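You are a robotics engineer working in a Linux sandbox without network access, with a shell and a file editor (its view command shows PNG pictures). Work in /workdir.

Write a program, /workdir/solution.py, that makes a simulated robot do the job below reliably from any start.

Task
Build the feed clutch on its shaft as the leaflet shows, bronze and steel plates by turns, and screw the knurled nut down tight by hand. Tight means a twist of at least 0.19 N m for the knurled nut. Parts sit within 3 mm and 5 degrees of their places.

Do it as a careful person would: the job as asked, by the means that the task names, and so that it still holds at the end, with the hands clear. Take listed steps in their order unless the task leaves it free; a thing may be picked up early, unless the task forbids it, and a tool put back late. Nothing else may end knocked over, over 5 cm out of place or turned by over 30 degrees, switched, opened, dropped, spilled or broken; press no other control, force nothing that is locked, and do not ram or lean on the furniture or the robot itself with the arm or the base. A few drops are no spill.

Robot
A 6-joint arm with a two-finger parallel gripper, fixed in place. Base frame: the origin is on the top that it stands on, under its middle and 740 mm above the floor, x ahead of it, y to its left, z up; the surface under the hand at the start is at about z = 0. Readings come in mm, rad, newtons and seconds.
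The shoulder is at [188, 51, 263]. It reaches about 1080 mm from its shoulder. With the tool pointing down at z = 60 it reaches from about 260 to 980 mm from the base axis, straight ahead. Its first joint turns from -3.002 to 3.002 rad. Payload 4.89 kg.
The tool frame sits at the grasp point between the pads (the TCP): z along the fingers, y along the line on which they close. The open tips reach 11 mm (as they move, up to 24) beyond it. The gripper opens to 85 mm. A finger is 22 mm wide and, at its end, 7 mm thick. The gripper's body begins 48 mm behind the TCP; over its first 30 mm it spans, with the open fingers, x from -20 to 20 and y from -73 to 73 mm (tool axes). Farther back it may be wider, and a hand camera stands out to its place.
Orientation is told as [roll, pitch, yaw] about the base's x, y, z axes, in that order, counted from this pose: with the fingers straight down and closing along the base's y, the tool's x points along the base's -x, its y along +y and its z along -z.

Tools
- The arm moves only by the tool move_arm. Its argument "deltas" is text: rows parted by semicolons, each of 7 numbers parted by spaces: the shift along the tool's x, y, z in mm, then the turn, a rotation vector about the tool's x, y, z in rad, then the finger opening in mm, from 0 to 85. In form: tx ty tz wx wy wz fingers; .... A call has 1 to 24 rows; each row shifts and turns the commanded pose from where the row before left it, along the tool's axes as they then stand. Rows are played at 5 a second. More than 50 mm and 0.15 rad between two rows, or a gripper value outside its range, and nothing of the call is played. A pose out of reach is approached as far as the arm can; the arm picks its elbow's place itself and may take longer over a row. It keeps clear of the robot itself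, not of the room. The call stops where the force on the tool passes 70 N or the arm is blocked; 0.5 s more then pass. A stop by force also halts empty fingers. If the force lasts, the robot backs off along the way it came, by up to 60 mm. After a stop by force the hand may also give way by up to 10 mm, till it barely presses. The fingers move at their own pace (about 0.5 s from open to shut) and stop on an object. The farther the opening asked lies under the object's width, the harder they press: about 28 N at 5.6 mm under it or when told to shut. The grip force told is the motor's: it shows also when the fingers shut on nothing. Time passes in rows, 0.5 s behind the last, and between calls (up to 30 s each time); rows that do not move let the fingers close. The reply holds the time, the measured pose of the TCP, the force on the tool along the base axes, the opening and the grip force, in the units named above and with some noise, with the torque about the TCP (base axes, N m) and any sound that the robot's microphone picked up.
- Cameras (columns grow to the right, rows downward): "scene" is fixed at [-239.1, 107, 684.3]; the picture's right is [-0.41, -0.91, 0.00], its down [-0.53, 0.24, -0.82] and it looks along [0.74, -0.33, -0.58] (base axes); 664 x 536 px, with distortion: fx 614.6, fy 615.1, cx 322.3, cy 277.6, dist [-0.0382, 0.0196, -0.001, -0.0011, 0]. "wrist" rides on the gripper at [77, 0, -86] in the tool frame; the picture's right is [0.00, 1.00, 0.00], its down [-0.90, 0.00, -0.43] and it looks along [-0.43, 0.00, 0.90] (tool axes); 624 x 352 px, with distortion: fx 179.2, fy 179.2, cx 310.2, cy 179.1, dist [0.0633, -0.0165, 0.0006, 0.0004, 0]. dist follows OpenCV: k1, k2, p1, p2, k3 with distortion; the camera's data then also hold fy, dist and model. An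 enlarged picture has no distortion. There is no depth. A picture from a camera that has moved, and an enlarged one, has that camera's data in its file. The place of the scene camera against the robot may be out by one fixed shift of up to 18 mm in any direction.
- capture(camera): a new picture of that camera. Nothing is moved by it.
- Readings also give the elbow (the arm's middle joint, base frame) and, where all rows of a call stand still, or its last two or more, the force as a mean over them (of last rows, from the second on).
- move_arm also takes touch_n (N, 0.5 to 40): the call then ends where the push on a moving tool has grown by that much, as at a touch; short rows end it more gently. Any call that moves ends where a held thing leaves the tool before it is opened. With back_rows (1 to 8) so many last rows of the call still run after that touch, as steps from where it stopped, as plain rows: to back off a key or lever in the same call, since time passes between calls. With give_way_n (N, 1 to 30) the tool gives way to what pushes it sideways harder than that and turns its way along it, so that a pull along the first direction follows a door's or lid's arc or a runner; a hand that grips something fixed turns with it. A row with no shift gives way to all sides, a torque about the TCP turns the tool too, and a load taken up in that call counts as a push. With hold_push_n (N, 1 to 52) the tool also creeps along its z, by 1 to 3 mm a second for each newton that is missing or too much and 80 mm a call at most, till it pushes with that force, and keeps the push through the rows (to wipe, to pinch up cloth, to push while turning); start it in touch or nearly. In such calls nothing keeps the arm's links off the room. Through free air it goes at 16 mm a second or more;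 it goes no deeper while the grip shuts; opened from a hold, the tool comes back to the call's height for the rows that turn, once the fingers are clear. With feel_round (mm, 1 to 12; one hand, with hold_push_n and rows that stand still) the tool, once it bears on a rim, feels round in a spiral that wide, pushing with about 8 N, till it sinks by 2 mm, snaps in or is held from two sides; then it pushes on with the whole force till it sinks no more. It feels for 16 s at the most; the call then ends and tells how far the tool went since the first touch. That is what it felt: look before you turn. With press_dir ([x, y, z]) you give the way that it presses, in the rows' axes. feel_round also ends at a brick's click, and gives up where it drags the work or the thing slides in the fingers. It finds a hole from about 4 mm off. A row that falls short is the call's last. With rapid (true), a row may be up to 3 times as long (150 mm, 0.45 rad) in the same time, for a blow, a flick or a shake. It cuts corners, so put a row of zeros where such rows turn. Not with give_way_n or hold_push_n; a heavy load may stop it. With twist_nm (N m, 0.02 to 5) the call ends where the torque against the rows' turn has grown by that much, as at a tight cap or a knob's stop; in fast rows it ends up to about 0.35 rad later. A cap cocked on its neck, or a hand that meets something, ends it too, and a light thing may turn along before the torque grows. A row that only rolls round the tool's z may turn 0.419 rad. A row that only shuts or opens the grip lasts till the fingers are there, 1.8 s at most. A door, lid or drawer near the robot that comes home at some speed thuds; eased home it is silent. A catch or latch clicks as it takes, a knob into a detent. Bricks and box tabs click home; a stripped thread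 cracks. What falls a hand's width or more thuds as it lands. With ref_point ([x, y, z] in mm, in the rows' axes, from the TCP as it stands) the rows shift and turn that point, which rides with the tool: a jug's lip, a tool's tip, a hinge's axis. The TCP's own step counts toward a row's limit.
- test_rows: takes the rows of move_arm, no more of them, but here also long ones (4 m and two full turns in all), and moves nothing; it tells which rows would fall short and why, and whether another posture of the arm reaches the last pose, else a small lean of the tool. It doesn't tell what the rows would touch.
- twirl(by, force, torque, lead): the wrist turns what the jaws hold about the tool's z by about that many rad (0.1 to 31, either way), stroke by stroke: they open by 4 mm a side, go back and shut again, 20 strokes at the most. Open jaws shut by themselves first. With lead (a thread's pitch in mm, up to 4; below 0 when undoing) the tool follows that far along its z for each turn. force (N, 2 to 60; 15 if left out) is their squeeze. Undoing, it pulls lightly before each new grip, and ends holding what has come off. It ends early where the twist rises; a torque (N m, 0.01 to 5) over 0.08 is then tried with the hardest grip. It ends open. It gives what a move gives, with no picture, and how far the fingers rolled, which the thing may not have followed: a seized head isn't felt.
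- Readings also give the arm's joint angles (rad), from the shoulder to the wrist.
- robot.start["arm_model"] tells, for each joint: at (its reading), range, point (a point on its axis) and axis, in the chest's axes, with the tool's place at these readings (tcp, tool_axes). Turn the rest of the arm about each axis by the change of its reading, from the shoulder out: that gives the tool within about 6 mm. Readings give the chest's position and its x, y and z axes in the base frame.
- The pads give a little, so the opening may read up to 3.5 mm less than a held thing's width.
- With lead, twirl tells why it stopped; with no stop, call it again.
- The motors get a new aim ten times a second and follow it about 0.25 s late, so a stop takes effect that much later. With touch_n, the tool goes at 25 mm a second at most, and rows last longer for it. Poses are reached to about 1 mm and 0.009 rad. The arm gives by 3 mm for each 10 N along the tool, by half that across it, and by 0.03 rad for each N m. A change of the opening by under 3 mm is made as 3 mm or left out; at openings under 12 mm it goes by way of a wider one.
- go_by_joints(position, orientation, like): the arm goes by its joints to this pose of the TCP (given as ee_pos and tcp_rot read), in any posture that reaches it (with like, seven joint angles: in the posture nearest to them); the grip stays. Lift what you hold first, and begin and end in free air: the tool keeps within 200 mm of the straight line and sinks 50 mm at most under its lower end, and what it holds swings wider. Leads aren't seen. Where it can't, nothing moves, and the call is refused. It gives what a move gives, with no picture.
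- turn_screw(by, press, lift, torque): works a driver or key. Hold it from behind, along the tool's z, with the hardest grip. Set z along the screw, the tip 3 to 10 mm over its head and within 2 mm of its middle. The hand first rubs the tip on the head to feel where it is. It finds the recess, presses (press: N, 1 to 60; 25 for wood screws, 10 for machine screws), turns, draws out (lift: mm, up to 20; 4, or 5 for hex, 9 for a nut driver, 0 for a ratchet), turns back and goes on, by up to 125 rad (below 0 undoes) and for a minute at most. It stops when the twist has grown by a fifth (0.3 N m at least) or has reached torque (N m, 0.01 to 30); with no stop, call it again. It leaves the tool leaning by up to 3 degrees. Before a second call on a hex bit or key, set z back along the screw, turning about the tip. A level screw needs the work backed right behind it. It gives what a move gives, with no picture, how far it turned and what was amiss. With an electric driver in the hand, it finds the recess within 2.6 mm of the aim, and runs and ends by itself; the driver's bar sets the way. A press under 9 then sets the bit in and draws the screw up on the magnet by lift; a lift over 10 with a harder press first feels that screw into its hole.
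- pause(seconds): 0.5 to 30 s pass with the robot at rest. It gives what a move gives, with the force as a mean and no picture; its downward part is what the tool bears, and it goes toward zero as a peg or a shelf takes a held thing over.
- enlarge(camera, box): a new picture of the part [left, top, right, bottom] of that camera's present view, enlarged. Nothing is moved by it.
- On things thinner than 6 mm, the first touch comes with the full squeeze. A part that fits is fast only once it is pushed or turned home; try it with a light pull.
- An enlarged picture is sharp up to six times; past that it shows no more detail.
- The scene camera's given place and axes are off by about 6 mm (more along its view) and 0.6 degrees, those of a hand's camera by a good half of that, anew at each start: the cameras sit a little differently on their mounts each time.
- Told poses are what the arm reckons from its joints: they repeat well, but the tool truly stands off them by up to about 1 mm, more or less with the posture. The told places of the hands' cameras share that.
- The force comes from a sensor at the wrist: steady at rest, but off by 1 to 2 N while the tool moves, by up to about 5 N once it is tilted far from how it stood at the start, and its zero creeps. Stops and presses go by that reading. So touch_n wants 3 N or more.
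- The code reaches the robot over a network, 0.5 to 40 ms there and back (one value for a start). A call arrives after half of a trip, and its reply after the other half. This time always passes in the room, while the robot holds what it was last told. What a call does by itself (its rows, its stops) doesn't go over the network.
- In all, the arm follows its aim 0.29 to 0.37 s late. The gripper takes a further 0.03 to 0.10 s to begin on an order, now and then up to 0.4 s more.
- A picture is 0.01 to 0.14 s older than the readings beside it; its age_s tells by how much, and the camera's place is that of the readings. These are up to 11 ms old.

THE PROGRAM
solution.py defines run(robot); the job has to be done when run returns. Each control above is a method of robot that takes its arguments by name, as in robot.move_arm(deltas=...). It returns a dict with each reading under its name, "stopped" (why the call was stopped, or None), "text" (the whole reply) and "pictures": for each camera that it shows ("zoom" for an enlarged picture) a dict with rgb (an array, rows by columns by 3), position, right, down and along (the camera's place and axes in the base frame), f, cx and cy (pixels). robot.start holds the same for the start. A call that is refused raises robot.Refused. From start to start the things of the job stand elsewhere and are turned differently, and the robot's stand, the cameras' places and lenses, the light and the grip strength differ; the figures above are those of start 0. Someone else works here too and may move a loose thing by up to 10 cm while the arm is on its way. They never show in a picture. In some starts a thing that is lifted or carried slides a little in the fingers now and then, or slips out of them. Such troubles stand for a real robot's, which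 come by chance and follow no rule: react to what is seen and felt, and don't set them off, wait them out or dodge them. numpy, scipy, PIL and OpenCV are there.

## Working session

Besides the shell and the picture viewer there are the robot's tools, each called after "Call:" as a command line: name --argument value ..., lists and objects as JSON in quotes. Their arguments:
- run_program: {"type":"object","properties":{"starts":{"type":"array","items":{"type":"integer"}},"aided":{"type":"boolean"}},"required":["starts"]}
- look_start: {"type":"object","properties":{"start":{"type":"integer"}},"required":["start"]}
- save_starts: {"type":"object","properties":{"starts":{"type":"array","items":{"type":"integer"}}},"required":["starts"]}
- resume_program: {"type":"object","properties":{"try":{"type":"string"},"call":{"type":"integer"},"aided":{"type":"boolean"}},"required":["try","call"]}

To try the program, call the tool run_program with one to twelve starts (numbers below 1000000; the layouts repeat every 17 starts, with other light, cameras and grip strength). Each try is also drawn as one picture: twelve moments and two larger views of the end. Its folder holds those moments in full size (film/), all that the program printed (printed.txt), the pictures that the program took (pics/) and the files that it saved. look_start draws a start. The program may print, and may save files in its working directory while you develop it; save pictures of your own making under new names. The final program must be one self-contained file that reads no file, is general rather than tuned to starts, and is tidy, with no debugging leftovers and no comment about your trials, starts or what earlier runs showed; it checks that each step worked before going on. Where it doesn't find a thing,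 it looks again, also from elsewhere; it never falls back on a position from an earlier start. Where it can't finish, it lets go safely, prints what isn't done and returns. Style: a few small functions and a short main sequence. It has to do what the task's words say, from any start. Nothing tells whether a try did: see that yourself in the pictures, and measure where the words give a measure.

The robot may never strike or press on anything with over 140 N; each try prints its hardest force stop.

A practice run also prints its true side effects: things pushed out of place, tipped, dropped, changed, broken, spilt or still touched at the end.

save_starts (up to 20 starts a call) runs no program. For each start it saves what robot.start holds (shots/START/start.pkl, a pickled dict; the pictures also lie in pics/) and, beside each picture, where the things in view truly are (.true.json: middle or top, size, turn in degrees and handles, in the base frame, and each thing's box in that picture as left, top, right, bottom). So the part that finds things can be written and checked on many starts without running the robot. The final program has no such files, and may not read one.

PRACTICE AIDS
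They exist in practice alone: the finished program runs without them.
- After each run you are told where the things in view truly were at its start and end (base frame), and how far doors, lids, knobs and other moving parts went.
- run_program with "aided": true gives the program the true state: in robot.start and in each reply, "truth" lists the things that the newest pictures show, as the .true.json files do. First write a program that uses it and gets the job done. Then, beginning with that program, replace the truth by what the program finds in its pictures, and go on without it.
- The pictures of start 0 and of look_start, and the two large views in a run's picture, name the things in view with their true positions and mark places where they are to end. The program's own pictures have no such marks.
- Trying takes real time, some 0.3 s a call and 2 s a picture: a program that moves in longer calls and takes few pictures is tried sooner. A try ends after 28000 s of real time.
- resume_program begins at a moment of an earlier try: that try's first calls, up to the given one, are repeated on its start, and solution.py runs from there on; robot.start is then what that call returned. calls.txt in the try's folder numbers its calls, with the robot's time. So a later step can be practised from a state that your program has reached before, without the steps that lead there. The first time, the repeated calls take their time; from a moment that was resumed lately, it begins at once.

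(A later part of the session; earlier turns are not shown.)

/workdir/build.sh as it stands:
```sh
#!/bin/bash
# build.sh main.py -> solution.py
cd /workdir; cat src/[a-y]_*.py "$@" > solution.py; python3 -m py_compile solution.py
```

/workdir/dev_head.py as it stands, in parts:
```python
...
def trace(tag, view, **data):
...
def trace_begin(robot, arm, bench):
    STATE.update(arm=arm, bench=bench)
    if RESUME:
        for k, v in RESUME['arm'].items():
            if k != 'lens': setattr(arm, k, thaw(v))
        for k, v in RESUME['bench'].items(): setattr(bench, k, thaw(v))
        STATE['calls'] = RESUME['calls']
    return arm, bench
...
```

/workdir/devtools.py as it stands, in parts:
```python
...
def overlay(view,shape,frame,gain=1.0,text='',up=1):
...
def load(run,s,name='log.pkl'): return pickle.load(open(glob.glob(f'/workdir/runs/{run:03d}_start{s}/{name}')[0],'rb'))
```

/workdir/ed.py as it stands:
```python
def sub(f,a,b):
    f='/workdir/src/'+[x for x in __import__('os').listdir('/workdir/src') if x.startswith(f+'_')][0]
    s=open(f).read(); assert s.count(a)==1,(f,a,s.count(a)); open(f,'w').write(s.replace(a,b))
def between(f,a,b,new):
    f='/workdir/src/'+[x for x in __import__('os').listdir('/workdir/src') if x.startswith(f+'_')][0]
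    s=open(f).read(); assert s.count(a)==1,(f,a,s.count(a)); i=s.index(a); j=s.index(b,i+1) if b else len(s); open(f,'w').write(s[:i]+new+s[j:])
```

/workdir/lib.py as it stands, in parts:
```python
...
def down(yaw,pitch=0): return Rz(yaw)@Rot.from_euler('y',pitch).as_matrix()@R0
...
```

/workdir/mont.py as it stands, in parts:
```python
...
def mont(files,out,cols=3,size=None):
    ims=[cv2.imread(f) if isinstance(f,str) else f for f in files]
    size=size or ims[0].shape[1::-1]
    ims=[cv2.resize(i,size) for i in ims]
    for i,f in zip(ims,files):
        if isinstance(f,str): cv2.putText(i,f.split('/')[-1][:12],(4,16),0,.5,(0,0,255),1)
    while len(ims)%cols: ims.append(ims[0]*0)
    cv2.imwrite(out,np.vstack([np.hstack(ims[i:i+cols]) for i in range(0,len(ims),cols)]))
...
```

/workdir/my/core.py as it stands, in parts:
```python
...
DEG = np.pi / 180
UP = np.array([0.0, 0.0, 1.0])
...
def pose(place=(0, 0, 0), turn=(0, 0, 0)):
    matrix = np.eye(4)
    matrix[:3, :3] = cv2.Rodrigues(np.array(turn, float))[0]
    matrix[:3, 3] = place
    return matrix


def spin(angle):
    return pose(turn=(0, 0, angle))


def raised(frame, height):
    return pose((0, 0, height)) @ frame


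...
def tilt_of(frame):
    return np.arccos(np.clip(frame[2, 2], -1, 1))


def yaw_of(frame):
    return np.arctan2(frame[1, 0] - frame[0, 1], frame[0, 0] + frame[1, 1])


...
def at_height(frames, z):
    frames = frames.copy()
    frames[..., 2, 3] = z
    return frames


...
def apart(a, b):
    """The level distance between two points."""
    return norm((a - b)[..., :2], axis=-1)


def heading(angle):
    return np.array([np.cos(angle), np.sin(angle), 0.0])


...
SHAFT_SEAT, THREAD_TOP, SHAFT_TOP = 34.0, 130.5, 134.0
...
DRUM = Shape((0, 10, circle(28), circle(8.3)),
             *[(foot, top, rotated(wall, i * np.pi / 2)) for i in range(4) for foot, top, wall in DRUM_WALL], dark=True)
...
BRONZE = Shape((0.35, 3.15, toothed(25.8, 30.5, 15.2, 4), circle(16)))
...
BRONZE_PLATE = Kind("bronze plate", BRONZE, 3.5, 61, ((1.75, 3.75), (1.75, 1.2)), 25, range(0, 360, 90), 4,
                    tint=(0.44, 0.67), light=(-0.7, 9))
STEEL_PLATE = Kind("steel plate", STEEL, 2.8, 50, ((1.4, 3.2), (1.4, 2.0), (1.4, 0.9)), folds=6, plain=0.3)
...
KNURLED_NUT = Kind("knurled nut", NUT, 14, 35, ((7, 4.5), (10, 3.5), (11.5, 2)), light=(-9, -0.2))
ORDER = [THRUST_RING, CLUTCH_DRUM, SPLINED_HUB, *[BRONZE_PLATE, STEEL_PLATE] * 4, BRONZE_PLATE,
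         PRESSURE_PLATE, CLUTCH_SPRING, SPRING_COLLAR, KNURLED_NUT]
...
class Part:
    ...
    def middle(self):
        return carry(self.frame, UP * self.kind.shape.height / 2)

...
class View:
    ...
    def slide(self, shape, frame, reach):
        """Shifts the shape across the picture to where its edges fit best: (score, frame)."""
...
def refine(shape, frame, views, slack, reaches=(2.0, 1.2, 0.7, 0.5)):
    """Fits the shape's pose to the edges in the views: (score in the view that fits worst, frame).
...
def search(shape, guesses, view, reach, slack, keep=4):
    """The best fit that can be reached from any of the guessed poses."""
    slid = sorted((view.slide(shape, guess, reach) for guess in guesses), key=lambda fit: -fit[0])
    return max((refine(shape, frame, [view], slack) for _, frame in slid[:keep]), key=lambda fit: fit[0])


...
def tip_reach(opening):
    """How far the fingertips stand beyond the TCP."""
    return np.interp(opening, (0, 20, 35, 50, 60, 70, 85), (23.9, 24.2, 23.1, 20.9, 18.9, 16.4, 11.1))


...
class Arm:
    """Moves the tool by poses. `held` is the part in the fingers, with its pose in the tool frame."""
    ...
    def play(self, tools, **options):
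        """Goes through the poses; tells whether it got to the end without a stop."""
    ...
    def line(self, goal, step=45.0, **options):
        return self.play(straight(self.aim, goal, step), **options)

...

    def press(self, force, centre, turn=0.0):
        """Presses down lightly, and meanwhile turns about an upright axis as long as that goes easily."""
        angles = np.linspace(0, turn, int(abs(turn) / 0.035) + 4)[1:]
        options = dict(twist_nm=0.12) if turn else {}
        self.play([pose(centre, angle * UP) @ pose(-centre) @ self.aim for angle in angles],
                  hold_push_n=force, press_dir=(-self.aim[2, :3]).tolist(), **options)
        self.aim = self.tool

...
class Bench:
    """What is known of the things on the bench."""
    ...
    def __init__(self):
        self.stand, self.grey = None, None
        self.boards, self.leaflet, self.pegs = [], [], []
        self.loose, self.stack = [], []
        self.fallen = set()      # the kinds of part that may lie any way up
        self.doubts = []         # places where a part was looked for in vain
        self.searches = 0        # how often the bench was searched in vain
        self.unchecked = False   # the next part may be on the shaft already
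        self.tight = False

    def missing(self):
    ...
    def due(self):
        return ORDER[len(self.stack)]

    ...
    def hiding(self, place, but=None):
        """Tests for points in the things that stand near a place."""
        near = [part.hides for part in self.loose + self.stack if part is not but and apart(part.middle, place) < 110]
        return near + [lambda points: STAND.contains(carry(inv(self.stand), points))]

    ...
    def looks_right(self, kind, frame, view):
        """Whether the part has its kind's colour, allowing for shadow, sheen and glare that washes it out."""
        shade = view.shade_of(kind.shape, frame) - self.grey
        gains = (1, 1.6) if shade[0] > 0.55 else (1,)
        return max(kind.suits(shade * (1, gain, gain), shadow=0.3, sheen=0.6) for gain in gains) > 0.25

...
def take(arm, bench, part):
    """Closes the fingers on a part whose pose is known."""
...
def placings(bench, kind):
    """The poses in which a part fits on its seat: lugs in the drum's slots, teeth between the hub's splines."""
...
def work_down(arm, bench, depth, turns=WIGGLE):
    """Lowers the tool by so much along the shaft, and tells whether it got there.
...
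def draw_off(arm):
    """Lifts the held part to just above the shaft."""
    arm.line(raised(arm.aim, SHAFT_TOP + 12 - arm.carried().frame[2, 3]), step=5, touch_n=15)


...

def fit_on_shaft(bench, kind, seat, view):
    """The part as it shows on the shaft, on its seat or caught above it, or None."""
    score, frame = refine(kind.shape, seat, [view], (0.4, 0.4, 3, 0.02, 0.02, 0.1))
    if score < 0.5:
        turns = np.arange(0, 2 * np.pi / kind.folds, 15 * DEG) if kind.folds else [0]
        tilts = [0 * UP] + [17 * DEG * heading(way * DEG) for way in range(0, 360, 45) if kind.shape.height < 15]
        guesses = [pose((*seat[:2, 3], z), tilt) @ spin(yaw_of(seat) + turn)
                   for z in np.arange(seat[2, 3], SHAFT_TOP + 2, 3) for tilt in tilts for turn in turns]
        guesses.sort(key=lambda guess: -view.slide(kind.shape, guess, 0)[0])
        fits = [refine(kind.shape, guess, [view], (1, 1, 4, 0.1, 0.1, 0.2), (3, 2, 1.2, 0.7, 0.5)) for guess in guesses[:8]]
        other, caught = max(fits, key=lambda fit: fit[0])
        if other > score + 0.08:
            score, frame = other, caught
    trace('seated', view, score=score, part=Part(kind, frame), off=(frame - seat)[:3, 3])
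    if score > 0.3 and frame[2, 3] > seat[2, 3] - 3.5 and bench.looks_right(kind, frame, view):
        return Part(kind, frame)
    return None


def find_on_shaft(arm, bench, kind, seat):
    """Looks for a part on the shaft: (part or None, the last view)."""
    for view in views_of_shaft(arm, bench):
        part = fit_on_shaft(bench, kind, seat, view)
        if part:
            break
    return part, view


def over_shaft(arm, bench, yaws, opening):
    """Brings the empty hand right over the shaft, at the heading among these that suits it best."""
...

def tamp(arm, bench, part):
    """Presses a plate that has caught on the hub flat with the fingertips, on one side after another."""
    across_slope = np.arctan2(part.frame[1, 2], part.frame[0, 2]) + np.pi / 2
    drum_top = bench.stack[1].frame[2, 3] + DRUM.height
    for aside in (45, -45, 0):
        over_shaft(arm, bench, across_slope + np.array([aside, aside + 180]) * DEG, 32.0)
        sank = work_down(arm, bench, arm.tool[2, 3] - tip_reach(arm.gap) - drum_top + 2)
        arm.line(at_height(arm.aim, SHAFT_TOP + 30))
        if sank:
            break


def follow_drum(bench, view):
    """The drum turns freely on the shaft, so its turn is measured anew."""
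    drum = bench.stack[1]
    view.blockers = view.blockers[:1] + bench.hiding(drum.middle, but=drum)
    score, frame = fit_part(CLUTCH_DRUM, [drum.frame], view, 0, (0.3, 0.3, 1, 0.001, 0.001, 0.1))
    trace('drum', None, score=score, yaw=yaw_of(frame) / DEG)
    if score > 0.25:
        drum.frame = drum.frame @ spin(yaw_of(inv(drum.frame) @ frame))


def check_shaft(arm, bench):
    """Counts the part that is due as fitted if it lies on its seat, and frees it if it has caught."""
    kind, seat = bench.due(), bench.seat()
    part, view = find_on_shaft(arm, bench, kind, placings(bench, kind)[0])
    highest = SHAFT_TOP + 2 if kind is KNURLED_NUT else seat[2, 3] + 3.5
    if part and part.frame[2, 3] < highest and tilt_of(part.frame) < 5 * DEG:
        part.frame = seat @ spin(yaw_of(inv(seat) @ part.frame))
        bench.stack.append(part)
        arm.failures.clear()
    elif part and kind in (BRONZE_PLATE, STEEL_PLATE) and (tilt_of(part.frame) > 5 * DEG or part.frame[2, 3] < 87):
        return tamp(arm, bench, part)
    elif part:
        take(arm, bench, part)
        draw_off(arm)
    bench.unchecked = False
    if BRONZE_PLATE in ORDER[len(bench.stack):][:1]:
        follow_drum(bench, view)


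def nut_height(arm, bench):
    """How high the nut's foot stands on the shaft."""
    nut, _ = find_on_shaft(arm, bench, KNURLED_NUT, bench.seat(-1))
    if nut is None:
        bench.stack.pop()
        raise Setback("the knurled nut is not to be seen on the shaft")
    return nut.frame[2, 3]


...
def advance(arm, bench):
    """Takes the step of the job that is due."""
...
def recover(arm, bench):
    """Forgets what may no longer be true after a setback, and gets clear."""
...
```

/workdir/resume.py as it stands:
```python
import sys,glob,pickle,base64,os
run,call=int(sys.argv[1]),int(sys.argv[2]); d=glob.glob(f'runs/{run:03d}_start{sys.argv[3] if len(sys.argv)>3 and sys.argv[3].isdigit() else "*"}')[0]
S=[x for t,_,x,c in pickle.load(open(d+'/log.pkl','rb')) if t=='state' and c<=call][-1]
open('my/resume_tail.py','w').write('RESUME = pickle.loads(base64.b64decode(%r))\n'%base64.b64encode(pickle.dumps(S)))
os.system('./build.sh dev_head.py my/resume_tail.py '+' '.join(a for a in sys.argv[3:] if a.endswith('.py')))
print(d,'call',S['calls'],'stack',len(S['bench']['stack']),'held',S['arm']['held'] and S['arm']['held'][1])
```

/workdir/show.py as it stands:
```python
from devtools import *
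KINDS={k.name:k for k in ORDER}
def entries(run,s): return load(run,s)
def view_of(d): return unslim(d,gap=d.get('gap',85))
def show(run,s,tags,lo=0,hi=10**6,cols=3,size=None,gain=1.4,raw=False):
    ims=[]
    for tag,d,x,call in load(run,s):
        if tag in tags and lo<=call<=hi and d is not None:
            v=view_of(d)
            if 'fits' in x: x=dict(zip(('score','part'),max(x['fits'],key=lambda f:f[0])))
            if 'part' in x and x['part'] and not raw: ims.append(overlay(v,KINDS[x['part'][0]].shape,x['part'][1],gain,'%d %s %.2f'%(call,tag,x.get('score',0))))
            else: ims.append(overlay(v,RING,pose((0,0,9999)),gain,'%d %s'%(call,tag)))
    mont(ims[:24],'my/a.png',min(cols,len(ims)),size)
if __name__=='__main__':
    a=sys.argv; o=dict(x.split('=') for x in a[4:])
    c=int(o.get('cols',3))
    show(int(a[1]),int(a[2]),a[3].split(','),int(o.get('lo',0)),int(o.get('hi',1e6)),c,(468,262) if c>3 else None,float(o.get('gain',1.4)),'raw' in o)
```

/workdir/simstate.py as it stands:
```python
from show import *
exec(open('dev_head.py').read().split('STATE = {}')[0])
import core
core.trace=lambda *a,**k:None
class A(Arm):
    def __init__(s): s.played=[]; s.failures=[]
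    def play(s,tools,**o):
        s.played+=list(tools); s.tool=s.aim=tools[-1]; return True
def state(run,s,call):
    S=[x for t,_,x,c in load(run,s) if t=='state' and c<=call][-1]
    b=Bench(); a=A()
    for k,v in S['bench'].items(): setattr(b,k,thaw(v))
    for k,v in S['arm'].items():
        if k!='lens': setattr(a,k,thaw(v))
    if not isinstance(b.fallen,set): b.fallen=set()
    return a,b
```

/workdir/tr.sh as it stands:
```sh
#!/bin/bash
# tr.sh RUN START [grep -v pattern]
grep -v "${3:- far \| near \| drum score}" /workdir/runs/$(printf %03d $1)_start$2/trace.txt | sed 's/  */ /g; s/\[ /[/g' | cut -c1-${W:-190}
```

View /workdir/my/a.png

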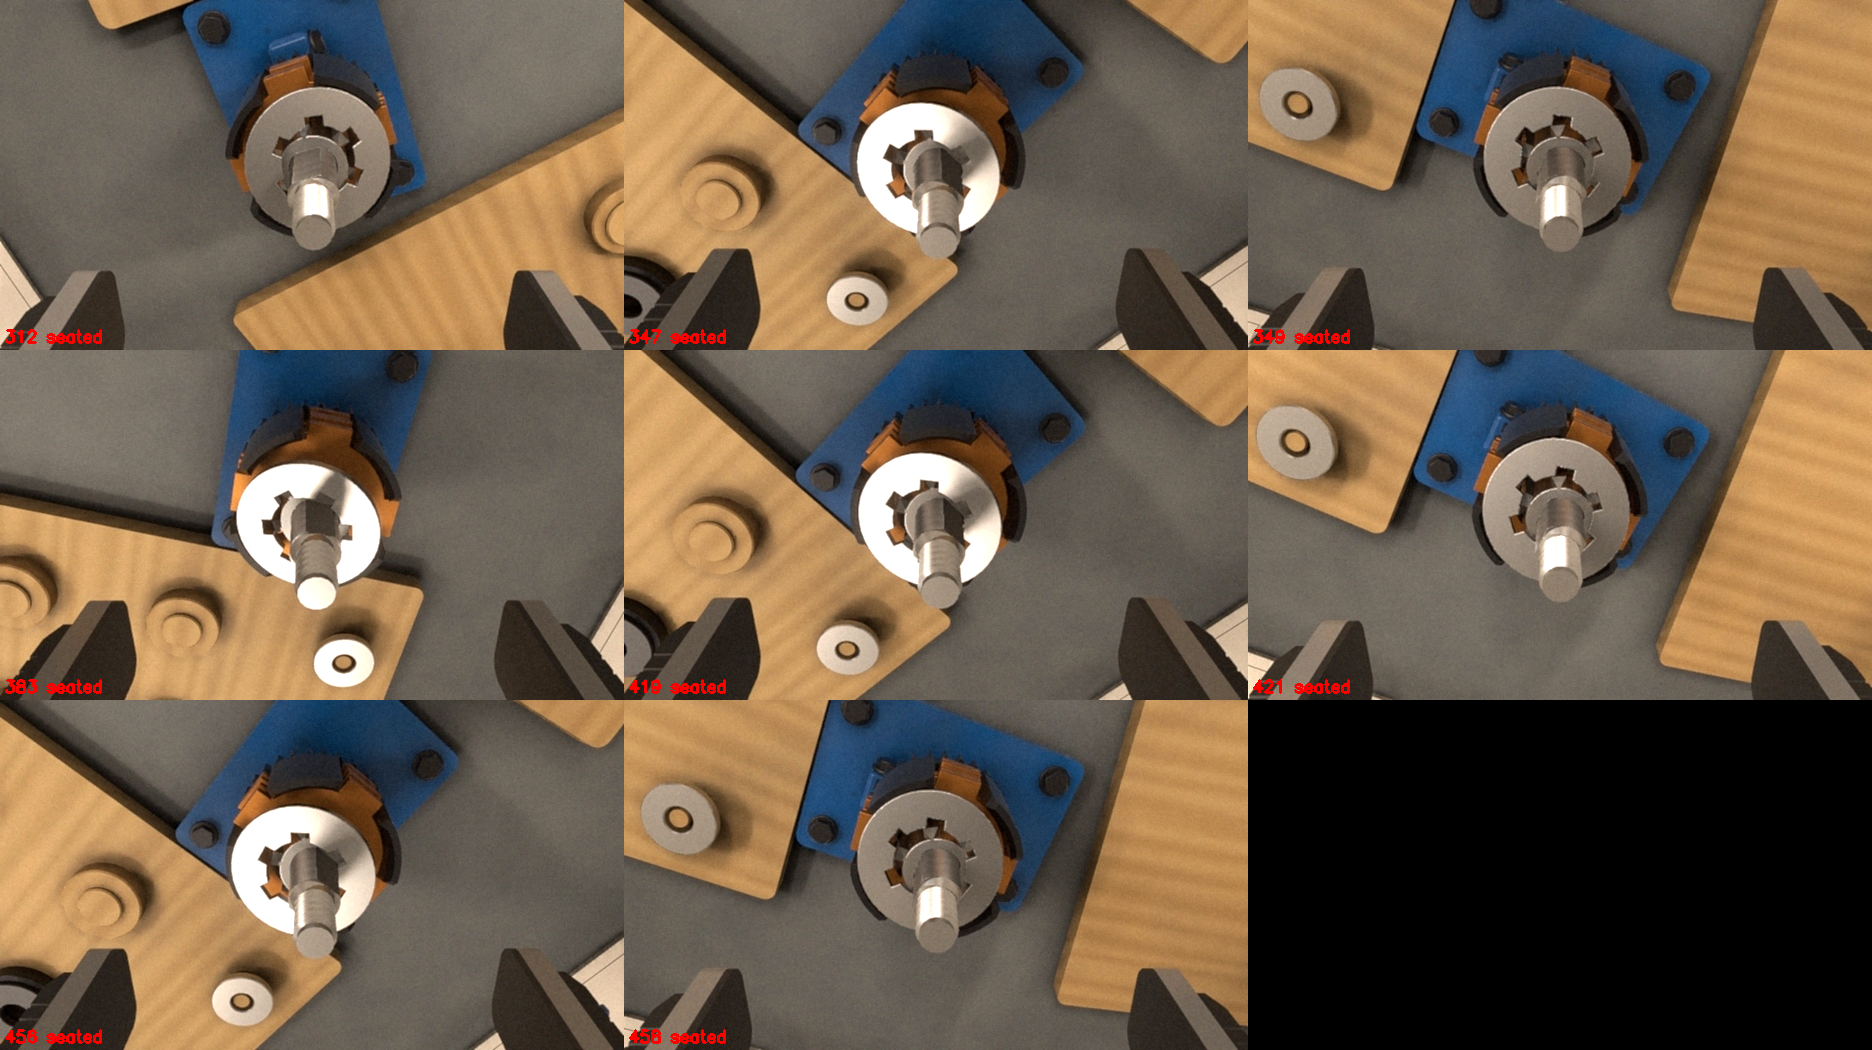

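```bash
cd /workdir && cat > my/t52.py <<'EOF'
import glob,re,collections
res=collections.Counter()
for f in sorted(glob.glob('runs/0[23][0-9]_start*/trace.txt')):
    if f.startswith('runs/034_start33') or f.startswith('runs/034_start44'): continue
    L=open(f).read().split('\n')
    last=None; seq=[]
    for l in L:
        if ' seated ' in l:
            if seq:
                m=re.search(r'part=(\w+) plate.*tilt ([\d.]+) off=\[(.*)\]',last)
                ok=re.search(r'off=\[(.*)\]',l).group(1).split()[2]
                if m: print(f[5:16],m.group(1),m.group(2),' '.join(m.group(3).split()),'|',' '.join(seq),'->',ok)
            seq=[]; last=l
        elif 'lowered' in l and 'at=None' in l: seq.append('L'+re.search(r'short=([-\d.]+)',l).group(1)[:4])
        elif 'pressed' in l and seq: seq.append(re.search(r'short=([-\d.]+)',l).group(1)[:3])
EOF
python3 my/t52.py | cut -c1-170 | tail -50
```

```text
022_start7/ steel 19.5 -0.68 0.12 19.23 | L9.27 9.1 9.0 9.0 9.0 9.0 9.1 -> 18.92
022_start7/ steel 17.6 -0.79 -0.37 18.92 | L9.57 9.4 9.4 9.3 9.3 9.4 9.4 -> 18.81
022_start7/ steel 18.6 -0.47 0.19 18.81 | L9.42 9.2 9.3 9.2 9.3 9.3 9.2 -> 18.52
022_start7/ steel 18.0 -0.33 0.36 18.52 | L9.62 9.4 6.8 -3. L0.12 -> 1.18
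028_start0/ steel 16.6 -0.65 0.88 19.11 | L9.52 9.4 9.4 9.4 9.4 9.3 5.4 L-0.0 -> 1.33
028_start0/ steel 0.2 0.09 -0.34 5.75 | L9.72 9.5 9.2 1.7 L0.22 -> 1.41
028_start15 steel 17.1 -0.88 -0.35 25.35 | L9.76 9.5 9.4 9.5 9.5 9.4 9.4 L9.26 3.9 L-0.1 -> 0.39
029_start15 steel 18.9 -0.31 -0.12 12.42 | L9.70 9.5 9.2 4.8 L-0.8 -> 1.17
029_start2/ steel 19.7 0.19 0.17 18.27 | L9.48 9.2 9.2 9.2 9.2 9.2 9.1 L8.78 2.6 L-0.5 -> 0.24
029_start3/ steel 17.2 -0.24 0.87 31.87 | L-0.3 -> 0.1
029_start3/ steel 17.6 -1.35 0.08 12.98 | L9.79 9.6 9.7 9.6 9.6 9.6 9.5 L9.59 9.3 9.3 6.7 -4. L-3.0 -> 0.52
029_start4/ steel 17.4 -0.75 0.7 25.79 | L9.22 3.1 L0.12 -> 1.1
029_start5/ steel 18.5 -0.28 0.54 32.01 | L9.82 9.7 9.6 9.3 9.3 9.3 9.3 L9.62 9.4 9.4 9.4 9.5 9.5 9.8 L9.52 9.4 9.4 9.4 9.4 9.4 9.4 -> 34.
029_start5/ steel 16.4 0.44 0.24 34. | L9.65 9.4 9.3 9.5 9.5 9.5 9.6 L8.85 2.4 L-0.2 -> 0.68
029_start6/ steel 15.6 -0.83 0.23 24.95 | L9.22 9.0 8.9 9.0 8.9 9.0 9.0 L0.82 -> -0.06
029_start6/ steel 16.8 -0.81 0.14 12.62 | L0.45 -> 0.96
029_start8/ steel 15.0 -1.19 0.76 32.36 | L9.78 9.5 9.6 9.5 0.3 L0.38 -> 0.38
029_start8/ steel 16.0 -1.3 1.04 19.47 | L9.61 9.5 9.4 0.8 L-0.0 -> 1.33
030_start11 steel 16.9 -0.44 0.3 25.25 | L0.01 -> 0.89
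030_start12 steel 17.7 -0.19 0.85 19.15 | L9.62 2.6 L-0.3 -> 1.37
030_start12 steel 18.3 -0.17 0.77 12.37 | L9.57 9.3 9.3 9.2 -4. L-1.4 -> 0.81
030_start14 steel 17.4 -0.22 0.66 31.28 | L9.41 9.2 3.8 L-0.1 -> -0.03
030_start16 steel 16.5 -0.83 0.79 12.23 | L9.30 9.2 9.2 9.2 9.2 9.2 9.2 L-0.1 -> 1.43
030_start4/ steel 16.1 -0.6 0.97 13.41 | L0.17 -> 2.
030_start7/ steel 19.8 -0.45 0.38 19.76 | L9.62 9.5 9.5 9.5 9.5 9.5 9.5 L9.62 9.4 9.2 9.2 9.2 9.3 9.3 L9.72 9.5 9.6 9.2 9.2 9.2 9.2 -> 18.41
030_start7/ steel 17.4 -0.35 -0.58 18.41 | L0.97 -> 0.59
030_start9/ steel 19.4 -0.51 0.51 19.01 | L9.21 9.1 9.1 9.1 9.0 5.5 L0.51 -> 1.02
033_start19 steel 20.3 -0.47 -0.07 18.77 | L9.26 9.1 9.1 9.1 9.1 9.1 9.1 L9.16 8.9 5.7 L-0.2 -> 0.66
033_start19 steel 16.4 -0.46 0.43 12.62 | L-0.2 -> 1.2
033_start20 steel 19.0 -0.1 -0.06 31.33 | L9.18 8.8 8.7 -0. L-0.5 -> 0.19
033_start20 steel 18.9 -0.29 0.23 24.03 | L0.15 -> 0.88
033_start20 steel 19.2 -0.42 0.68 12.31 | L9.41 9.3 9.3 9.1 9.1 6.5 -4. L-2.2 -> 0.9
033_start25 steel 19.2 0.3 0.03 24.66 | L9.37 2.0 L0.07 -> 1.12
033_start25 steel 16.8 -0.89 0.43 19.4 | L9.42 9.1 6.9 -4. L-0.2 -> 0.99
034_start28 steel 16.4 -0.91 0.31 31.41 | L0.17 -> 0.43
034_start28 steel 17.0 -0.98 0.34 25.09 | L9.34 2.8 L-0.0 -> 0.45
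034_start28 steel 18.6 -1.14 0.39 12.81 | L0.27 -> 1.62
034_start29 steel 17.8 -0.31 0.4 24.44 | L9.30 1.9 L-0.1 -> 1.09
034_start32 steel 17.0 -0.74 -0.48 18.8 | L0.35 -> 1.78
034_start32 steel 17.5 -1.02 -0.1 13.23 | L-0.0 -> 1.23
```

```bash
cd /workdir && cat > my/t53.py <<'EOF'
import sys; sys.path.insert(0,'.')
from simstate import *
import time
def fit2(kind, seat, view):
    turns = np.arange(0, 2 * np.pi / kind.folds, 15 * DEG) if kind.folds else [0]
    ways = [heading(way * DEG) for way in range(0, 360, 45) if kind.shape.height < 15]
    lies = [pose()] + [pose(aside * np.cross(way, UP), tilt * DEG * way) for way in ways for aside, tilt in ((0, 17), (3.5, 9))]
    guesses = [pose((*seat[:2, 3], z)) @ lie @ spin(yaw_of(seat) + turn)
               for z in np.arange(seat[2, 3], SHAFT_TOP + 2, 3) for lie in lies for turn in turns]
    guesses.sort(key=lambda guess: -view.slide(kind.shape, guess, 0)[0])
    fits = [refine(kind.shape, guess, [view], (2, 2, 4, 0.1, 0.1, 0.2), (3, 2, 1.2, 0.7, 0.5)) for guess in guesses[:10]]
    return max(fits, key=lambda fit: fit[0])
a,b=state(34,44,312)
seat=placings(b,STEEL_PLATE)[0]
for tag,d,x,call in load(34,44):
    if tag=='seated' and 310<call<700:
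        v=view_of(d); v.blockers=v.blockers[:1]+b.hiding(b.stand[:3,3]); t=time.time()
        s,f=fit2(STEEL_PLATE,seat,v)
        print(call,'old %.2f'%x['score'],'new %.2f'%s,(f-seat)[:2,3].round(1),f[2,3].round(1),'tilt %.1f dir %.0f'%(tilt_of(f)/DEG,np.arctan2(f[1,2],f[0,2])/DEG),'%.1fs'%(time.time()-t))
EOF
python3 my/t53.py
```

```text
312 old 0.44 new 0.82 [-2.8  2.6] 90.2 tilt 13.0 dir 126 12.3s
347 old 0.25 new 0.73 [-2.1  2.5] 89.1 tilt 12.0 dir 134 12.0s
349 old 0.48 new 0.79 [-2.6  3.1] 90.7 tilt 10.4 dir 136 11.4s
383 old 0.49 new 0.72 [-2.4  1.8] 88.8 tilt 13.2 dir 133 11.0s
419 old 0.24 new 0.72 [-2.3  2.1] 89.2 tilt 13.0 dir 135 11.0s
421 old 0.44 new 0.80 [-2.7  2.4] 90.4 tilt 11.2 dir 138 10.9s
456 old 0.28 new 0.72 [-2.7  2.6] 89.3 tilt 9.6 dir 140 10.9s
458 old 0.42 new 0.76 [-3.3  2.8] 90.3 tilt 10.0 dir 146 10.9s
496 old 0.24 new 0.72 [-2.6  1.9] 89.0 tilt 13.8 dir 136 10.9s
498 old 0.42 new 0.79 [-3.1  2.1] 90.1 tilt 11.8 dir 138 10.1s
534 old 0.52 new 0.69 [-2.2  1.9] 88.6 tilt 13.4 dir 138 9.6s
570 old 0.38 new 0.72 [-2.7  1.3] 88.9 tilt 13.7 dir 136 9.5s
606 old 0.26 new 0.73 [-3.4  0.7] 88.8 tilt 11.1 dir 159 9.7s
608 old 0.39 new 0.78 [-3.6  0.8] 89.6 tilt 11.0 dir 162 10.2s
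643 old 0.44 new 0.76 [-5.3  1.3] 89.4 tilt 7.5 dir 164 9.8s
684 old 0.36 new 0.74 [-4.5  1.6] 89.8 tilt 8.6 dir 164 9.5s
```

```bash
cd /workdir && cat > my/t54.py <<'EOF'
import sys; sys.path.insert(0,'.')
from simstate import *
import time
from multiprocessing import Pool
def fit2(kind, seat, view):
    turns = np.arange(0, 2 * np.pi / kind.folds, 15 * DEG) if kind.folds else [0]
    ways = [heading(way * DEG) for way in range(0, 360, 45) if kind.shape.height < 15]
    lies = [pose()] + [pose(aside * np.cross(way, UP), tilt * DEG * way) for way in ways for aside, tilt in ((1, 17), (3.5, 9))]
    guesses = [pose((*seat[:2, 3], z)) @ lie @ spin(yaw_of(seat) + turn)
               for z in np.arange(seat[2, 3], 95, 3) for lie in lies for turn in turns]
    guesses.sort(key=lambda guess: -view.slide(kind.shape, guess, 0)[0])
    fits = [refine(kind.shape, guess, [view], (2, 2, 4, 0.1, 0.1, 0.2), (3, 2, 1.2, 0.7, 0.5)) for guess in guesses[:10]]
    return max(fits, key=lambda fit: fit[0])
def job(rs):
    run,s=rs; out=[]
    L=load(run,s)
    for i,(tag,d,x,call) in enumerate(L):
        if tag=='seated' and x['part'][0]=='steel plate' and x['off'][2]>4:
            a,b=state(run,s,call); seat=placings(b,STEEL_PLATE)[0]
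            v=view_of(d); v.blockers=v.blockers[:1]+b.hiding(b.stand[:3,3]); t=time.time()
            sc,f=fit2(STEEL_PLATE,seat,v)
            low=[e[2] for e in L[:i] if e[0]=='lowered'][-1]
            tool=d['tool']; o=(f-seat)[:3,3]*(1,1,0)
            out.append('%d/%d %d old %.2f new %.2f off(tool) %s z %.1f tilt %.1f dir(tool) %.0f yaw %.1f | low %s'%(run,s,call,x['score'],sc,(tool[:3,:3].T@o)[:2].round(1),f[2,3],tilt_of(f)/DEG,np.arctan2(*(tool[:3,:3].T@f[:3,2])[1::-1])/DEG,(yaw_of(inv(seat)@f)/DEG+30)%60-30,None if low['at'] is None else low['at'].round(1)))
    return out
with Pool(4) as p:
    for o in p.map(job,[(33,19),(33,20),(33,25),(34,28),(34,29),(34,32),(30,7),(30,12)]): print('\n'.join(o))
EOF
nproc; python3 my/t54.py
```

```text
2
33/19 249 old 0.74 new 0.73 off(tool) [ 0.  -0.5] z 86.8 tilt 20.3 dir(tool) -78 yaw -0.3 | low [-0.6 -0.5 88.9]
33/19 320 old 0.82 new 0.82 off(tool) [0.8 0.1] z 87.4 tilt 14.7 dir(tool) -2 yaw -0.6 | low [ 0.3 -0.2 85.5]
33/20 176 old 0.76 new 0.76 off(tool) [-0.1 -0.1] z 86.6 tilt 18.9 dir(tool) 175 yaw 1.3 | low [ 0.2 -0.7 87.4]
33/20 226 old 0.72 new 0.72 off(tool) [ 0.3 -0.2] z 85.8 tilt 18.8 dir(tool) -90 yaw -0.8 | low [-0.1 -0.8 88.5]
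33/20 326 old 0.81 new 0.81 off(tool) [ 0.7 -0.2] z 86.6 tilt 19.4 dir(tool) 40 yaw -0.8 | low [ 0.5 -0.1 88.6]
33/25 194 old 0.73 new 0.73 off(tool) [-0.3  0.2] z 86.4 tilt 19.1 dir(tool) 101 yaw -0.2 | low [ 0.9  0.6 87.6]
33/25 236 old 0.80 new 0.81 off(tool) [ 1.2 -0.3] z 88.1 tilt 14.5 dir(tool) 7 yaw -1.4 | low [ 0.3 -0.1 87.4]
34/28 156 old 0.80 new 0.80 off(tool) [ 1.2 -0.2] z 87.5 tilt 13.7 dir(tool) -10 yaw 0.3 | low [ 0.4 -0.6 86.9]
34/28 201 old 0.82 new 0.82 off(tool) [ 1.3 -0.2] z 87.5 tilt 14.5 dir(tool) -1 yaw 1.4 | low [ 0.3 -0.1 87.2]
34/28 294 old 0.88 new 0.89 off(tool) [1.3 0.1] z 87.5 tilt 17.9 dir(tool) -8 yaw 1.3 | low [ 0.  -0.3 84.9]
34/29 218 old 0.75 new 0.74 off(tool) [0.6 0.2] z 86.5 tilt 17.8 dir(tool) 48 yaw 1.1 | low [ 0.8  0.4 87.7]
34/32 237 old 0.68 new 0.70 off(tool) [ 1.6 -0.2] z 88.8 tilt 12.9 dir(tool) 21 yaw -0.2 | low [-0.6 -0.3 88.1]
34/32 280 old 0.71 new 0.70 off(tool) [ 1.1 -0. ] z 87.9 tilt 17.6 dir(tool) 46 yaw -0.9 | low [-0.1  0.4 89.6]
30/7 237 old 0.75 new 0.74 off(tool) [ 0.4 -0.2] z 87.6 tilt 19.8 dir(tool) 179 yaw -0.2 | low [ 0.2 -0.4 89.3]
30/7 275 old 0.76 new 0.76 off(tool) [ 0.7 -0.3] z 86.6 tilt 17.5 dir(tool) -57 yaw -0.8 | low None
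30/12 223 old 0.82 new 0.82 off(tool) [1.  0.2] z 87.5 tilt 16.4 dir(tool) 20 yaw 0.2 | low [ 0.7  0.4 87.4]
30/12 297 old 0.74 new 0.74 off(tool) [0.8 0.2] z 86.9 tilt 18.3 dir(tool) 59 yaw -0.2 | low [ 0.5  0.9 89.1]
```

```bash
cd /workdir && cat ed.py && cp -r src src_bak_034 && python3 - <<'EOF'
from ed import *
sub('d','''    def press(self, force, centre, turn=0.0):
        """Presses down lightly, and meanwhile turns about an upright axis as long as that goes easily."""
        angles = np.linspace(0, turn, int(abs(turn) / 0.035) + 4)[1:]
        options = dict(twist_nm=0.12) if turn else {}
        self.play([pose(centre, angle * UP) @ pose(-centre) @ self.aim for angle in angles],
''','''    def press(self, force, centre, turn=0.0, shift=np.zeros(3)):
        """Presses down lightly, and meanwhile shifts, or turns about an upright axis as long as that goes easily."""
        shares = np.linspace(0, 1, int(abs(turn) / 0.035 + norm(shift) / 0.6) + 4)[1:]
        options = dict(twist_nm=0.12) if turn else {}
        self.play([pose(centre + share * shift, share * turn * UP) @ pose(-centre) @ self.aim for share in shares],
''')
between('i','''def fit_on_shaft''','''def find_on_shaft''','''def caught_poses(kind, seat):
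    """Poses in which a part may hang above its seat. Plates catch no higher than on the hub, and lean as they do."""
    turns = np.arange(0, 2 * np.pi / kind.folds, 15 * DEG) if kind.folds else [0]
    ways = [heading(way * DEG) for way in range(0, 360, 45) if kind.shape.height < 15]
    lies = [pose(), *(pose(aside * np.cross(way, UP), tilt * DEG * way) for way in ways for aside, tilt in ((1, 17), (3.5, 9)))]
    rises = np.arange(0, (95 if kind in PLATES else SHAFT_TOP + 2) - seat[2, 3], 3)
    return [raised(seat, rise) @ lie @ spin(turn) for rise, lie, turn in product(rises, lies, turns)]


def fit_on_shaft(bench, kind, seat, view):
    """The part as it shows on the shaft, on its seat or caught above it, or None."""
    score, frame = refine(kind.shape, seat, [view], (0.4, 0.4, 3, 0.02, 0.02, 0.1))
    if score < 0.5:
        guesses = sorted(caught_poses(kind, seat), key=lambda guess: -view.slide(kind.shape, guess, 0)[0])
        fits = [refine(kind.shape, guess, [view], (2, 2, 4, 0.1, 0.1, 0.2), (3, 2, 1.2, 0.7, 0.5)) for guess in guesses[:10]]
        other, caught = max(fits, key=lambda fit: fit[0])
        if other > score + 0.08:
            score, frame = other, caught
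    trace('seated', view, score=score, part=Part(kind, frame), off=(frame - seat)[:3, 3])
    if score > 0.3 and frame[2, 3] > seat[2, 3] - 3.5 and bench.looks_right(kind, frame, view):
        return Part(kind, frame)
    return None


''')
between('i','''def tamp(''','''def nut_height''','''def tamp(arm, bench, part):
    """Sets the fingertips on a plate that has caught on the hub, slides it to the middle and works it down."""
    centre = bench.stand[:3, 3]
    aside = (part.middle + 4 * part.frame[:3, 2] - centre) * (1, 1, 0)
    over_shaft(arm, bench, np.arctan2(aside[1], aside[0]) + np.array([0, np.pi]), 32.0)
    low = bench.stack[1].frame[2, 3] + DRUM.height - 2 + tip_reach(arm.gap)
    arm.line(pose(aside) @ arm.aim)
    if not arm.line(at_height(arm.aim, low), step=3, touch_n=4):
        trace('touched', None, short=arm.tool[2, 3] - low, aside=aside)
        arm.press(4, centre, shift=-aside)
        trace('dragged', None, short=arm.tool[2, 3] - low)
        work_down(arm, bench, arm.tool[2, 3] - low)
    arm.line(at_height(arm.aim, SHAFT_TOP + 30))


def follow_drum(bench, view):
    """The drum turns freely on the shaft, so its turn is measured anew."""
    drum = bench.stack[1]
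    view.blockers = view.blockers[:1] + bench.hiding(drum.middle, but=drum)
    fits = [refine(DRUM, drum.frame @ spin(turn * DEG), [view], (0.3, 0.3, 1, 0.001, 0.001, 0.1)) for turn in range(0, 90, 6)]
    score, frame = max(fits, key=lambda fit: fit[0])
    if score < fits[0][0] + 0.05:
        score, frame = fits[0]
    trace('drum', None, score=score, yaw=yaw_of(frame) / DEG)
    if score > 0.25:
        drum.frame = drum.frame @ spin(yaw_of(inv(drum.frame) @ frame))


def free_caught(arm, bench, part):
    """Tamps a plate that has caught. What does not go down that way is taken off the shaft again."""
    on_drum = part.kind is BRONZE_PLATE and tilt_of(part.frame) < 5 * DEG and part.frame[2, 3] > 84
    bench.tamps += 1
    if part.kind in PLATES and not on_drum and bench.tamps % 3:
        tamp(arm, bench, part)
    else:
        take(arm, bench, part)
        draw_off(arm)


def check_shaft(arm, bench):
    """Counts the part that is due as fitted if it lies on its seat, and frees it if it has caught."""
    kind, seat = bench.due(), bench.seat()
    part, view = find_on_shaft(arm, bench, kind, placings(bench, kind)[0])
    highest = SHAFT_TOP + 2 if kind is KNURLED_NUT else seat[2, 3] + 3.5
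    seated = part and part.frame[2, 3] < highest and tilt_of(part.frame) < 5 * DEG
    if seated:
        part.frame = seat @ spin(yaw_of(inv(seat) @ part.frame))
        bench.stack.append(part)
        bench.tamps = 0
        arm.failures.clear()
    if BRONZE_PLATE in ORDER[len(bench.stack):][:1]:
        follow_drum(bench, view)
    if part and not seated:
        free_caught(arm, bench, part)
    bench.unchecked = bool(part and not seated and not arm.held)


''')
sub('f','''        self.tight = False
''','''        self.tamps = 0           # how often it was found caught there
        self.tight = False
''')
sub('b','''ORDER = [''','''PLATES = (BRONZE_PLATE, STEEL_PLATE)
ORDER = [''')
EOF
sed -i 's/    for k, v in RESUME\[.bench.\].items(): setattr(bench, k, thaw(v))/&/' dev_head.py
cat > m_y.py <<'EOF'
def experiment(robot):
    arm, bench = trace_begin(robot, Arm(robot), Bench())
    n = len(bench.stack)
    for _ in range(9):
        try:
            advance(arm, bench)
        except Setback as s:
            trace('setback', None, why=s); recover(arm, bench)
        if len(bench.stack) > n: break
EOF
python3 resume.py 34 311 44 m_y.py
```

```text
def sub(f,a,b):
    f='/workdir/src/'+[x for x in __import__('os').listdir('/workdir/src') if x.startswith(f+'_')][0]
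    s=open(f).read(); assert s.count(a)==1,(f,a,s.count(a)); open(f,'w').write(s.replace(a,b))
def between(f,a,b,new):
    f='/workdir/src/'+[x for x in __import__('os').listdir('/workdir/src') if x.startswith(f+'_')][0]
    s=open(f).read(); assert s.count(a)==1,(f,a,s.count(a)); i=s.index(a); j=s.index(b,i+1) if b else len(s); open(f,'w').write(s[:i]+new+s[j:])
runs/034_start44 call 310 stack 10 held None
```

Call:
resume_program --try "034_start44" --call 310

```text
start 44: the program ran to its end; ended at 425 s after 12 calls; force stops 0; side effects: none; picture: runs/035_start44/film.png
truly, at the start (base frame, mm): thrust ring middle [894.0, -330.0, 26.0], turned -168.0 degrees; clutch drum middle [712.0, -381.0, 38.0], turned -51.0 degrees; splined hub middle [996.0, -342.0, 21.0], turned -83.0 degrees; lugged bronze plate middle [857.0, -154.0, 26.0], turned 176.0 degrees; splined steel plate middle [463.0, -186.0, 26.0], turned -164.0 degrees; lugged bronze plate middle [767.0, -173.0, 26.0], turned -176.0 degrees; splined steel plate middle [371.0, -185.0, 26.0], turned -130.0 degrees; lugged bronze plate middle [677.0, -191.0, 26.0], turned -168.0 degrees; splined steel plate middle [279.0, -184.0, 26.0], turned -96.0 degrees; lugged bronze plate middle [875.0, -242.0, 26.0], turned -160.0 degrees; splined steel plate middle [462.0, -276.0, 26.0], turned -62.0 degrees; lugged bronze plate middle [785.0, -261.0, 26.0], turned -152.0 degrees; pressure plate middle [370.0, -275.0, 21.0], turned 179.0 degrees; clutch spring middle [306.0, -311.0, 26.0], turned 129.0 degrees; spring collar middle [461.0, -366.0, 27.0], turned 179.0 degrees; knurled nut middle [343.0, -407.0, 17.0], turned 169.0 degrees
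truly, at the end (base frame, mm): clutch drum middle [570.0, -325.0, 62.0], turned -89.0 degrees; splined hub middle [570.0, -325.0, 69.0], turned 176.0 degrees; lugged bronze plate middle [857.0, -154.0, 26.0], turned 176.0 degrees; lugged bronze plate middle [570.0, -325.0, 66.0], turned -179.0 degrees; lugged bronze plate middle [570.0, -325.0, 54.0], turned 179.0 degrees; splined steel plate middle [570.0, -325.0, 76.0], turned -65.0 degrees; lugged bronze plate middle [569.0, -325.0, 73.0], turned -180.0 degrees; lugged bronze plate middle [569.0, -325.0, 60.0], turned 179.0 degrees; pressure plate middle [370.0, -275.0, 21.0], turned 179.0 degrees; clutch spring middle [306.0, -311.0, 26.0], turned 129.0 degrees; spring collar middle [461.0, -366.0, 27.0], turned 179.0 degrees; knurled nut middle [343.0, -407.0, 17.0], turned 169.0 degrees; parts board middle [369.0, -270.0, 14.0], turned 179.0 degrees; parts board middle [784.0, -256.0, 14.0], turned -168.0 degrees; leaflet middle [460.0, -610.0, 133.0], turned 179.0 degrees
```

```bash
cd /workdir && ./tr.sh 35 44 zzz; python3 resume.py 34 156 28 m_y.py
```

```text
312 seated score=0.83 part=steel plate [567.5 -322. 90.2] yaw 166.9 tilt 13.1 off=[-2.63 2.58 15.75]
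317 touched short=9.56 aside=[-3.35 3.58 0. ]
318 dragged short=7.46
319 lowered short=-0.24 at=None
322 seated score=0.71 part=steel plate [570. -324.4 75.6] yaw 175.1 tilt 0.1 off=[-0.2 0.2 1.17]
322 drum score=0.42 yaw=-179.56
cpu 8
runs/034_start28 call 154 stack 4 held None
```

Call:
resume_program --try "034_start28" --call 154

```text
start 28: the program ran to its end; ended at 215 s after 14 calls; force stops 0; side effects: none; picture: runs/036_start28/film.png
truly, at the start (base frame, mm): thrust ring middle [896.0, -266.0, 26.0], turned -161.0 degrees; clutch drum middle [681.0, -315.0, 38.0], turned 167.0 degrees; splined hub middle [963.0, -320.0, 21.0], turned -120.0 degrees; lugged bronze plate middle [836.0, -96.0, 26.0], turned -177.0 degrees; splined steel plate middle [377.0, -220.0, 26.0], turned -163.0 degrees; lugged bronze plate middle [749.0, -127.0, 26.0], turned -169.0 degrees; splined steel plate middle [285.0, -220.0, 26.0], turned -129.0 degrees; lugged bronze plate middle [663.0, -157.0, 26.0], turned -161.0 degrees; splined steel plate middle [193.0, -220.0, 26.0], turned -95.0 degrees; lugged bronze plate middle [866.0, -181.0, 26.0], turned -153.0 degrees; splined steel plate middle [377.0, -310.0, 26.0], turned -61.0 degrees; lugged bronze plate middle [779.0, -211.0, 26.0], turned -145.0 degrees; pressure plate middle [285.0, -310.0, 21.0], turned 180.0 degrees; clutch spring middle [259.0, -146.0, 12.0], turned -60.0 degrees; spring collar middle [377.0, -400.0, 27.0], turned 180.0 degrees; knurled nut middle [267.0, -459.0, 7.0], turned 167.0 degrees
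truly, at the end (base frame, mm): clutch drum middle [520.0, -275.0, 62.0], turned 180.0 degrees; splined hub middle [520.0, -275.0, 69.0], turned -180.0 degrees; lugged bronze plate middle [836.0, -96.0, 26.0], turned -177.0 degrees; splined steel plate middle [377.0, -220.0, 26.0], turned -163.0 degrees; lugged bronze plate middle [749.0, -127.0, 26.0], turned -169.0 degrees; splined steel plate middle [285.0, -220.0, 26.0], turned -129.0 degrees; lugged bronze plate middle [519.0, -275.0, 54.0], turned -180.0 degrees; splined steel plate middle [193.0, -220.0, 26.0], turned -95.0 degrees; lugged bronze plate middle [866.0, -181.0, 26.0], turned -153.0 degrees; splined steel plate middle [520.0, -275.0, 57.0], turned 0.0 degrees; lugged bronze plate middle [779.0, -211.0, 26.0], turned -145.0 degrees; pressure plate middle [285.0, -310.0, 21.0], turned 180.0 degrees; clutch spring middle [259.0, -146.0, 12.0], turned -60.0 degrees; spring collar middle [377.0, -400.0, 27.0], turned 180.0 degrees; knurled nut middle [267.0, -459.0, 7.0], turned 167.0 degrees; parts board middle [285.0, -305.0, 14.0], turned 180.0 degrees
```

```bash
cd /workdir && ./tr.sh 36 28 zzz; W=170 ./tr.sh 34 42 zzz | grep -v "pressed\| near " | awk '/slipped/{f=1} f' | head -24; cat runs/034_start42/printed.txt | uniq -c | head
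```

```text
156 seated score=0.82 part=steel plate [519.1 -274.5 87.5] yaw 179.6 tilt 13.6 off=[-1.19 0.36 31.98]
163 touched short=9.17 aside=[-2.35 0.89 0. ]
164 dragged short=8.97
165 lowered short=-1.13 at=None
168 seated score=0.59 part=steel plate [520.3 -274.7 56.2] yaw 179.5 tilt 0.3 off=[-0. 0.12 0.75]
168 drum score=0.58 yaw=179.92
cpu 9
134 setback why=the bronze plate slipped out of the fingers
152 survey missing=[]
154 far score=0.85 part=bronze plate [839.9 -302.1 24. ] yaw 15.0 tilt 0.0
159 gripped gap=60.80 off=[0.28 -0.07 0.55] lean=0.00
162 held score=0.87 part=bronze plate [619.6 -276.3 146. ] yaw -0.1 tilt 1.4 expected=[619.9 -275.9 145.9]
164 lowered short=-0.68 at=[0.09 -0.01 70.82]
168 seated score=0.70 part=bronze plate [619.8 -275.8 52.8] yaw -178.1 tilt 0.4 off=[0.21 -0.35 0.85]
170 far score=0.78 part=steel plate [462.4 -217.2 24. ] yaw 1.5 tilt 0.0
175 gripped gap=49.90 off=[-0.3 -0.38 0.2 ] lean=0.00
178 held score=0.80 part=steel plate [618.8 -275.6 146.3] yaw 58.7 tilt 1.4 expected=[620. -275.2 146.1]
182 lowered short=0.25 at=[-0.17 -0.17 87.75]
186 seated score=0.68 part=steel plate [619.5 -275.8 56.1] yaw 179.9 tilt 0.1 off=[-0.04 -0.3 0.58]
186 drum score=0.48 yaw=-179.63
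188 far score=0.84 part=bronze plate [841.2 -212.2 24. ] yaw 81.1 tilt 0.0
193 gripped gap=60.80 off=[0.13 -0.07 0.35] lean=0.00
196 held score=0.86 part=bronze plate [618.9 -276.5 145.3] yaw 89.9 tilt 1.3 expected=[618.8 -275.7 144.7]
199 lowered short=0.15 at=[-0. -0.93 72.45]
203 seated score=0.71 part=bronze plate [619.6 -275.8 59.4] yaw 179.9 tilt 0.2 off=[0.06 -0.31 1.1 ]
205 far score=0.79 part=steel plate [458.4 -127.5 24. ] yaw 19.5 tilt 0.0
210 gripped gap=49.90 off=[-0.13 0.29 0.4 ] lean=0.00
213 held score=0.71 part=steel plate [619.6 -277.1 145.4] yaw -1.6 tilt 0.4 expected=[619.6 -276.1 145.7]
215 lowered short=1.34 at=[-0.05 -0.6 88.14]
217 lowered short=0.04 at=[0.28 -0.8 86.84]
221 seated score=0.67 part=steel plate [619.5 -275.6 62.9] yaw 177.4 tilt 0.3 off=[-0.05 -0.13 1.1 ]
      1 Setback: the bronze plate slipped out of the fingers.
      2 Setback: there is no room to take hold of the bronze plate.
      1 Setback: the bronze plate is nowhere to be seen.
      2 Setback: there is no room to take hold of the bronze plate.
      1 Setback: the bronze plate is nowhere to be seen.
      2 Setback: there is no room to take hold of the bronze plate.
      1 Setback: the bronze plate is nowhere to be seen.
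      1 Setback: there is no room to take hold of the bronze plate.
      1 Not done: fit the bronze plate, fit the pressure plate, fit the clutch spring, fit the spring collar, fit the knurled nut, tighten the knurled nut.
```

```bash
cd /workdir && cat > my/t55.py <<'EOF'
import sys; sys.path.insert(0,'.')
from simstate import *
L=load(34,42)
ims=[]
for tag,d,x,call in L:
    if tag=='fit' and call>130 and len(ims)<6:
        sc,(n,f)=max(x['fits'],key=lambda f:f[0])
        if n=='bronze plate' and apart(f[:3,3],np.array([726,-203,0]))<30:
            print(call,round(sc,2),f[:3,3].round(1),'tilt %.1f dir %.0f yaw %.0f'%(tilt_of(f)/DEG,np.arctan2(f[1,2],f[0,2])/DEG,yaw_of(f)/DEG))
            ims.append(overlay(view_of(d),BRONZE,f,1.3,'%d'%call))
mont(ims,'my/a.png',3,None)
c=[e[3] for e in L if e[0]=='setback' and 'no room' in e[2]['why']][0]
a,b=state(34,42,c); print(c)
for p in b.pegs: print(p.frame[:3,3].round(1),p.half,p.rounding)
print([(p.kind.name,p.middle.round()) for p in b.loose])
print([(bd[:2,3].round(),round(yaw_of(bd)/DEG)) for bd in b.boards], b.stand[:3,3])
EOF
python3 my/t55.py
```

```text
152 0.81 [ 728.2 -200.7    8.3] tilt 16.3 dir 162 yaw 71
313 0.93 [ 730.2 -203.1    7.7] tilt 14.9 dir 177 yaw 72
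371 0.91 [ 729.8 -202.7    6.2] tilt 12.1 dir -180 yaw 72
431 0.86 [ 740.1 -198.6    8.4] tilt 16.7 dir 161 yaw 71
486 0.77 [ 733.2 -201.4    8.6] tilt 16.9 dir 164 yaw 71
518 0.79 [ 726.6 -203.3   22.3] tilt 16.4 dir 161 yaw 71
302
[ 274.2 -135.6   15. ] (0, 0, 15.0) 22.000000000000004
[ 365.8 -131.5   15. ] (0, 0, 15.0) 22.000000000000004
[ 466.3 -307.3   15. ] (0, 0, 15.0) 13.920000000000005
[ 462.4 -216.8   15. ] (0, 0, 15.0) 22.000000000000004
[ 458.4 -126.9   15. ] (0, 0, 15.0) 22.000000000000004
[ 839.7 -302.2   15. ] (0, 0, 15.0) 28.432626361791662
[ 841.2 -212.2   15. ] (0, 0, 15.0) 28.432626361791662
[ 749.2 -210.6   15. ] (0, 0, 15.0) 28.432626361791662
[ 933.1 -213.9   15. ] (0, 0, 15.0) 28.432626361791662
[ 929.9 -393.3   15. ] (0, 0, 15.0) 13.920000000000005
[ 931.5 -303.6   15. ] (0, 0, 15.0) 28.432626361791662
[('pressure plate', array([ 349., -272.,   20.])), ('clutch spring', array([ 282., -367.,   17.])), ('knurled nut', array([ 373., -471.,    7.])), ('spring collar', array([ 466., -307.,   26.])), ('bronze plate', array([ 728., -201.,   10.]))]
[(array([ 840., -297.]), -1), (array([ 371., -215.]), 2)] [ 619.57 -275.46    0.  ]
```

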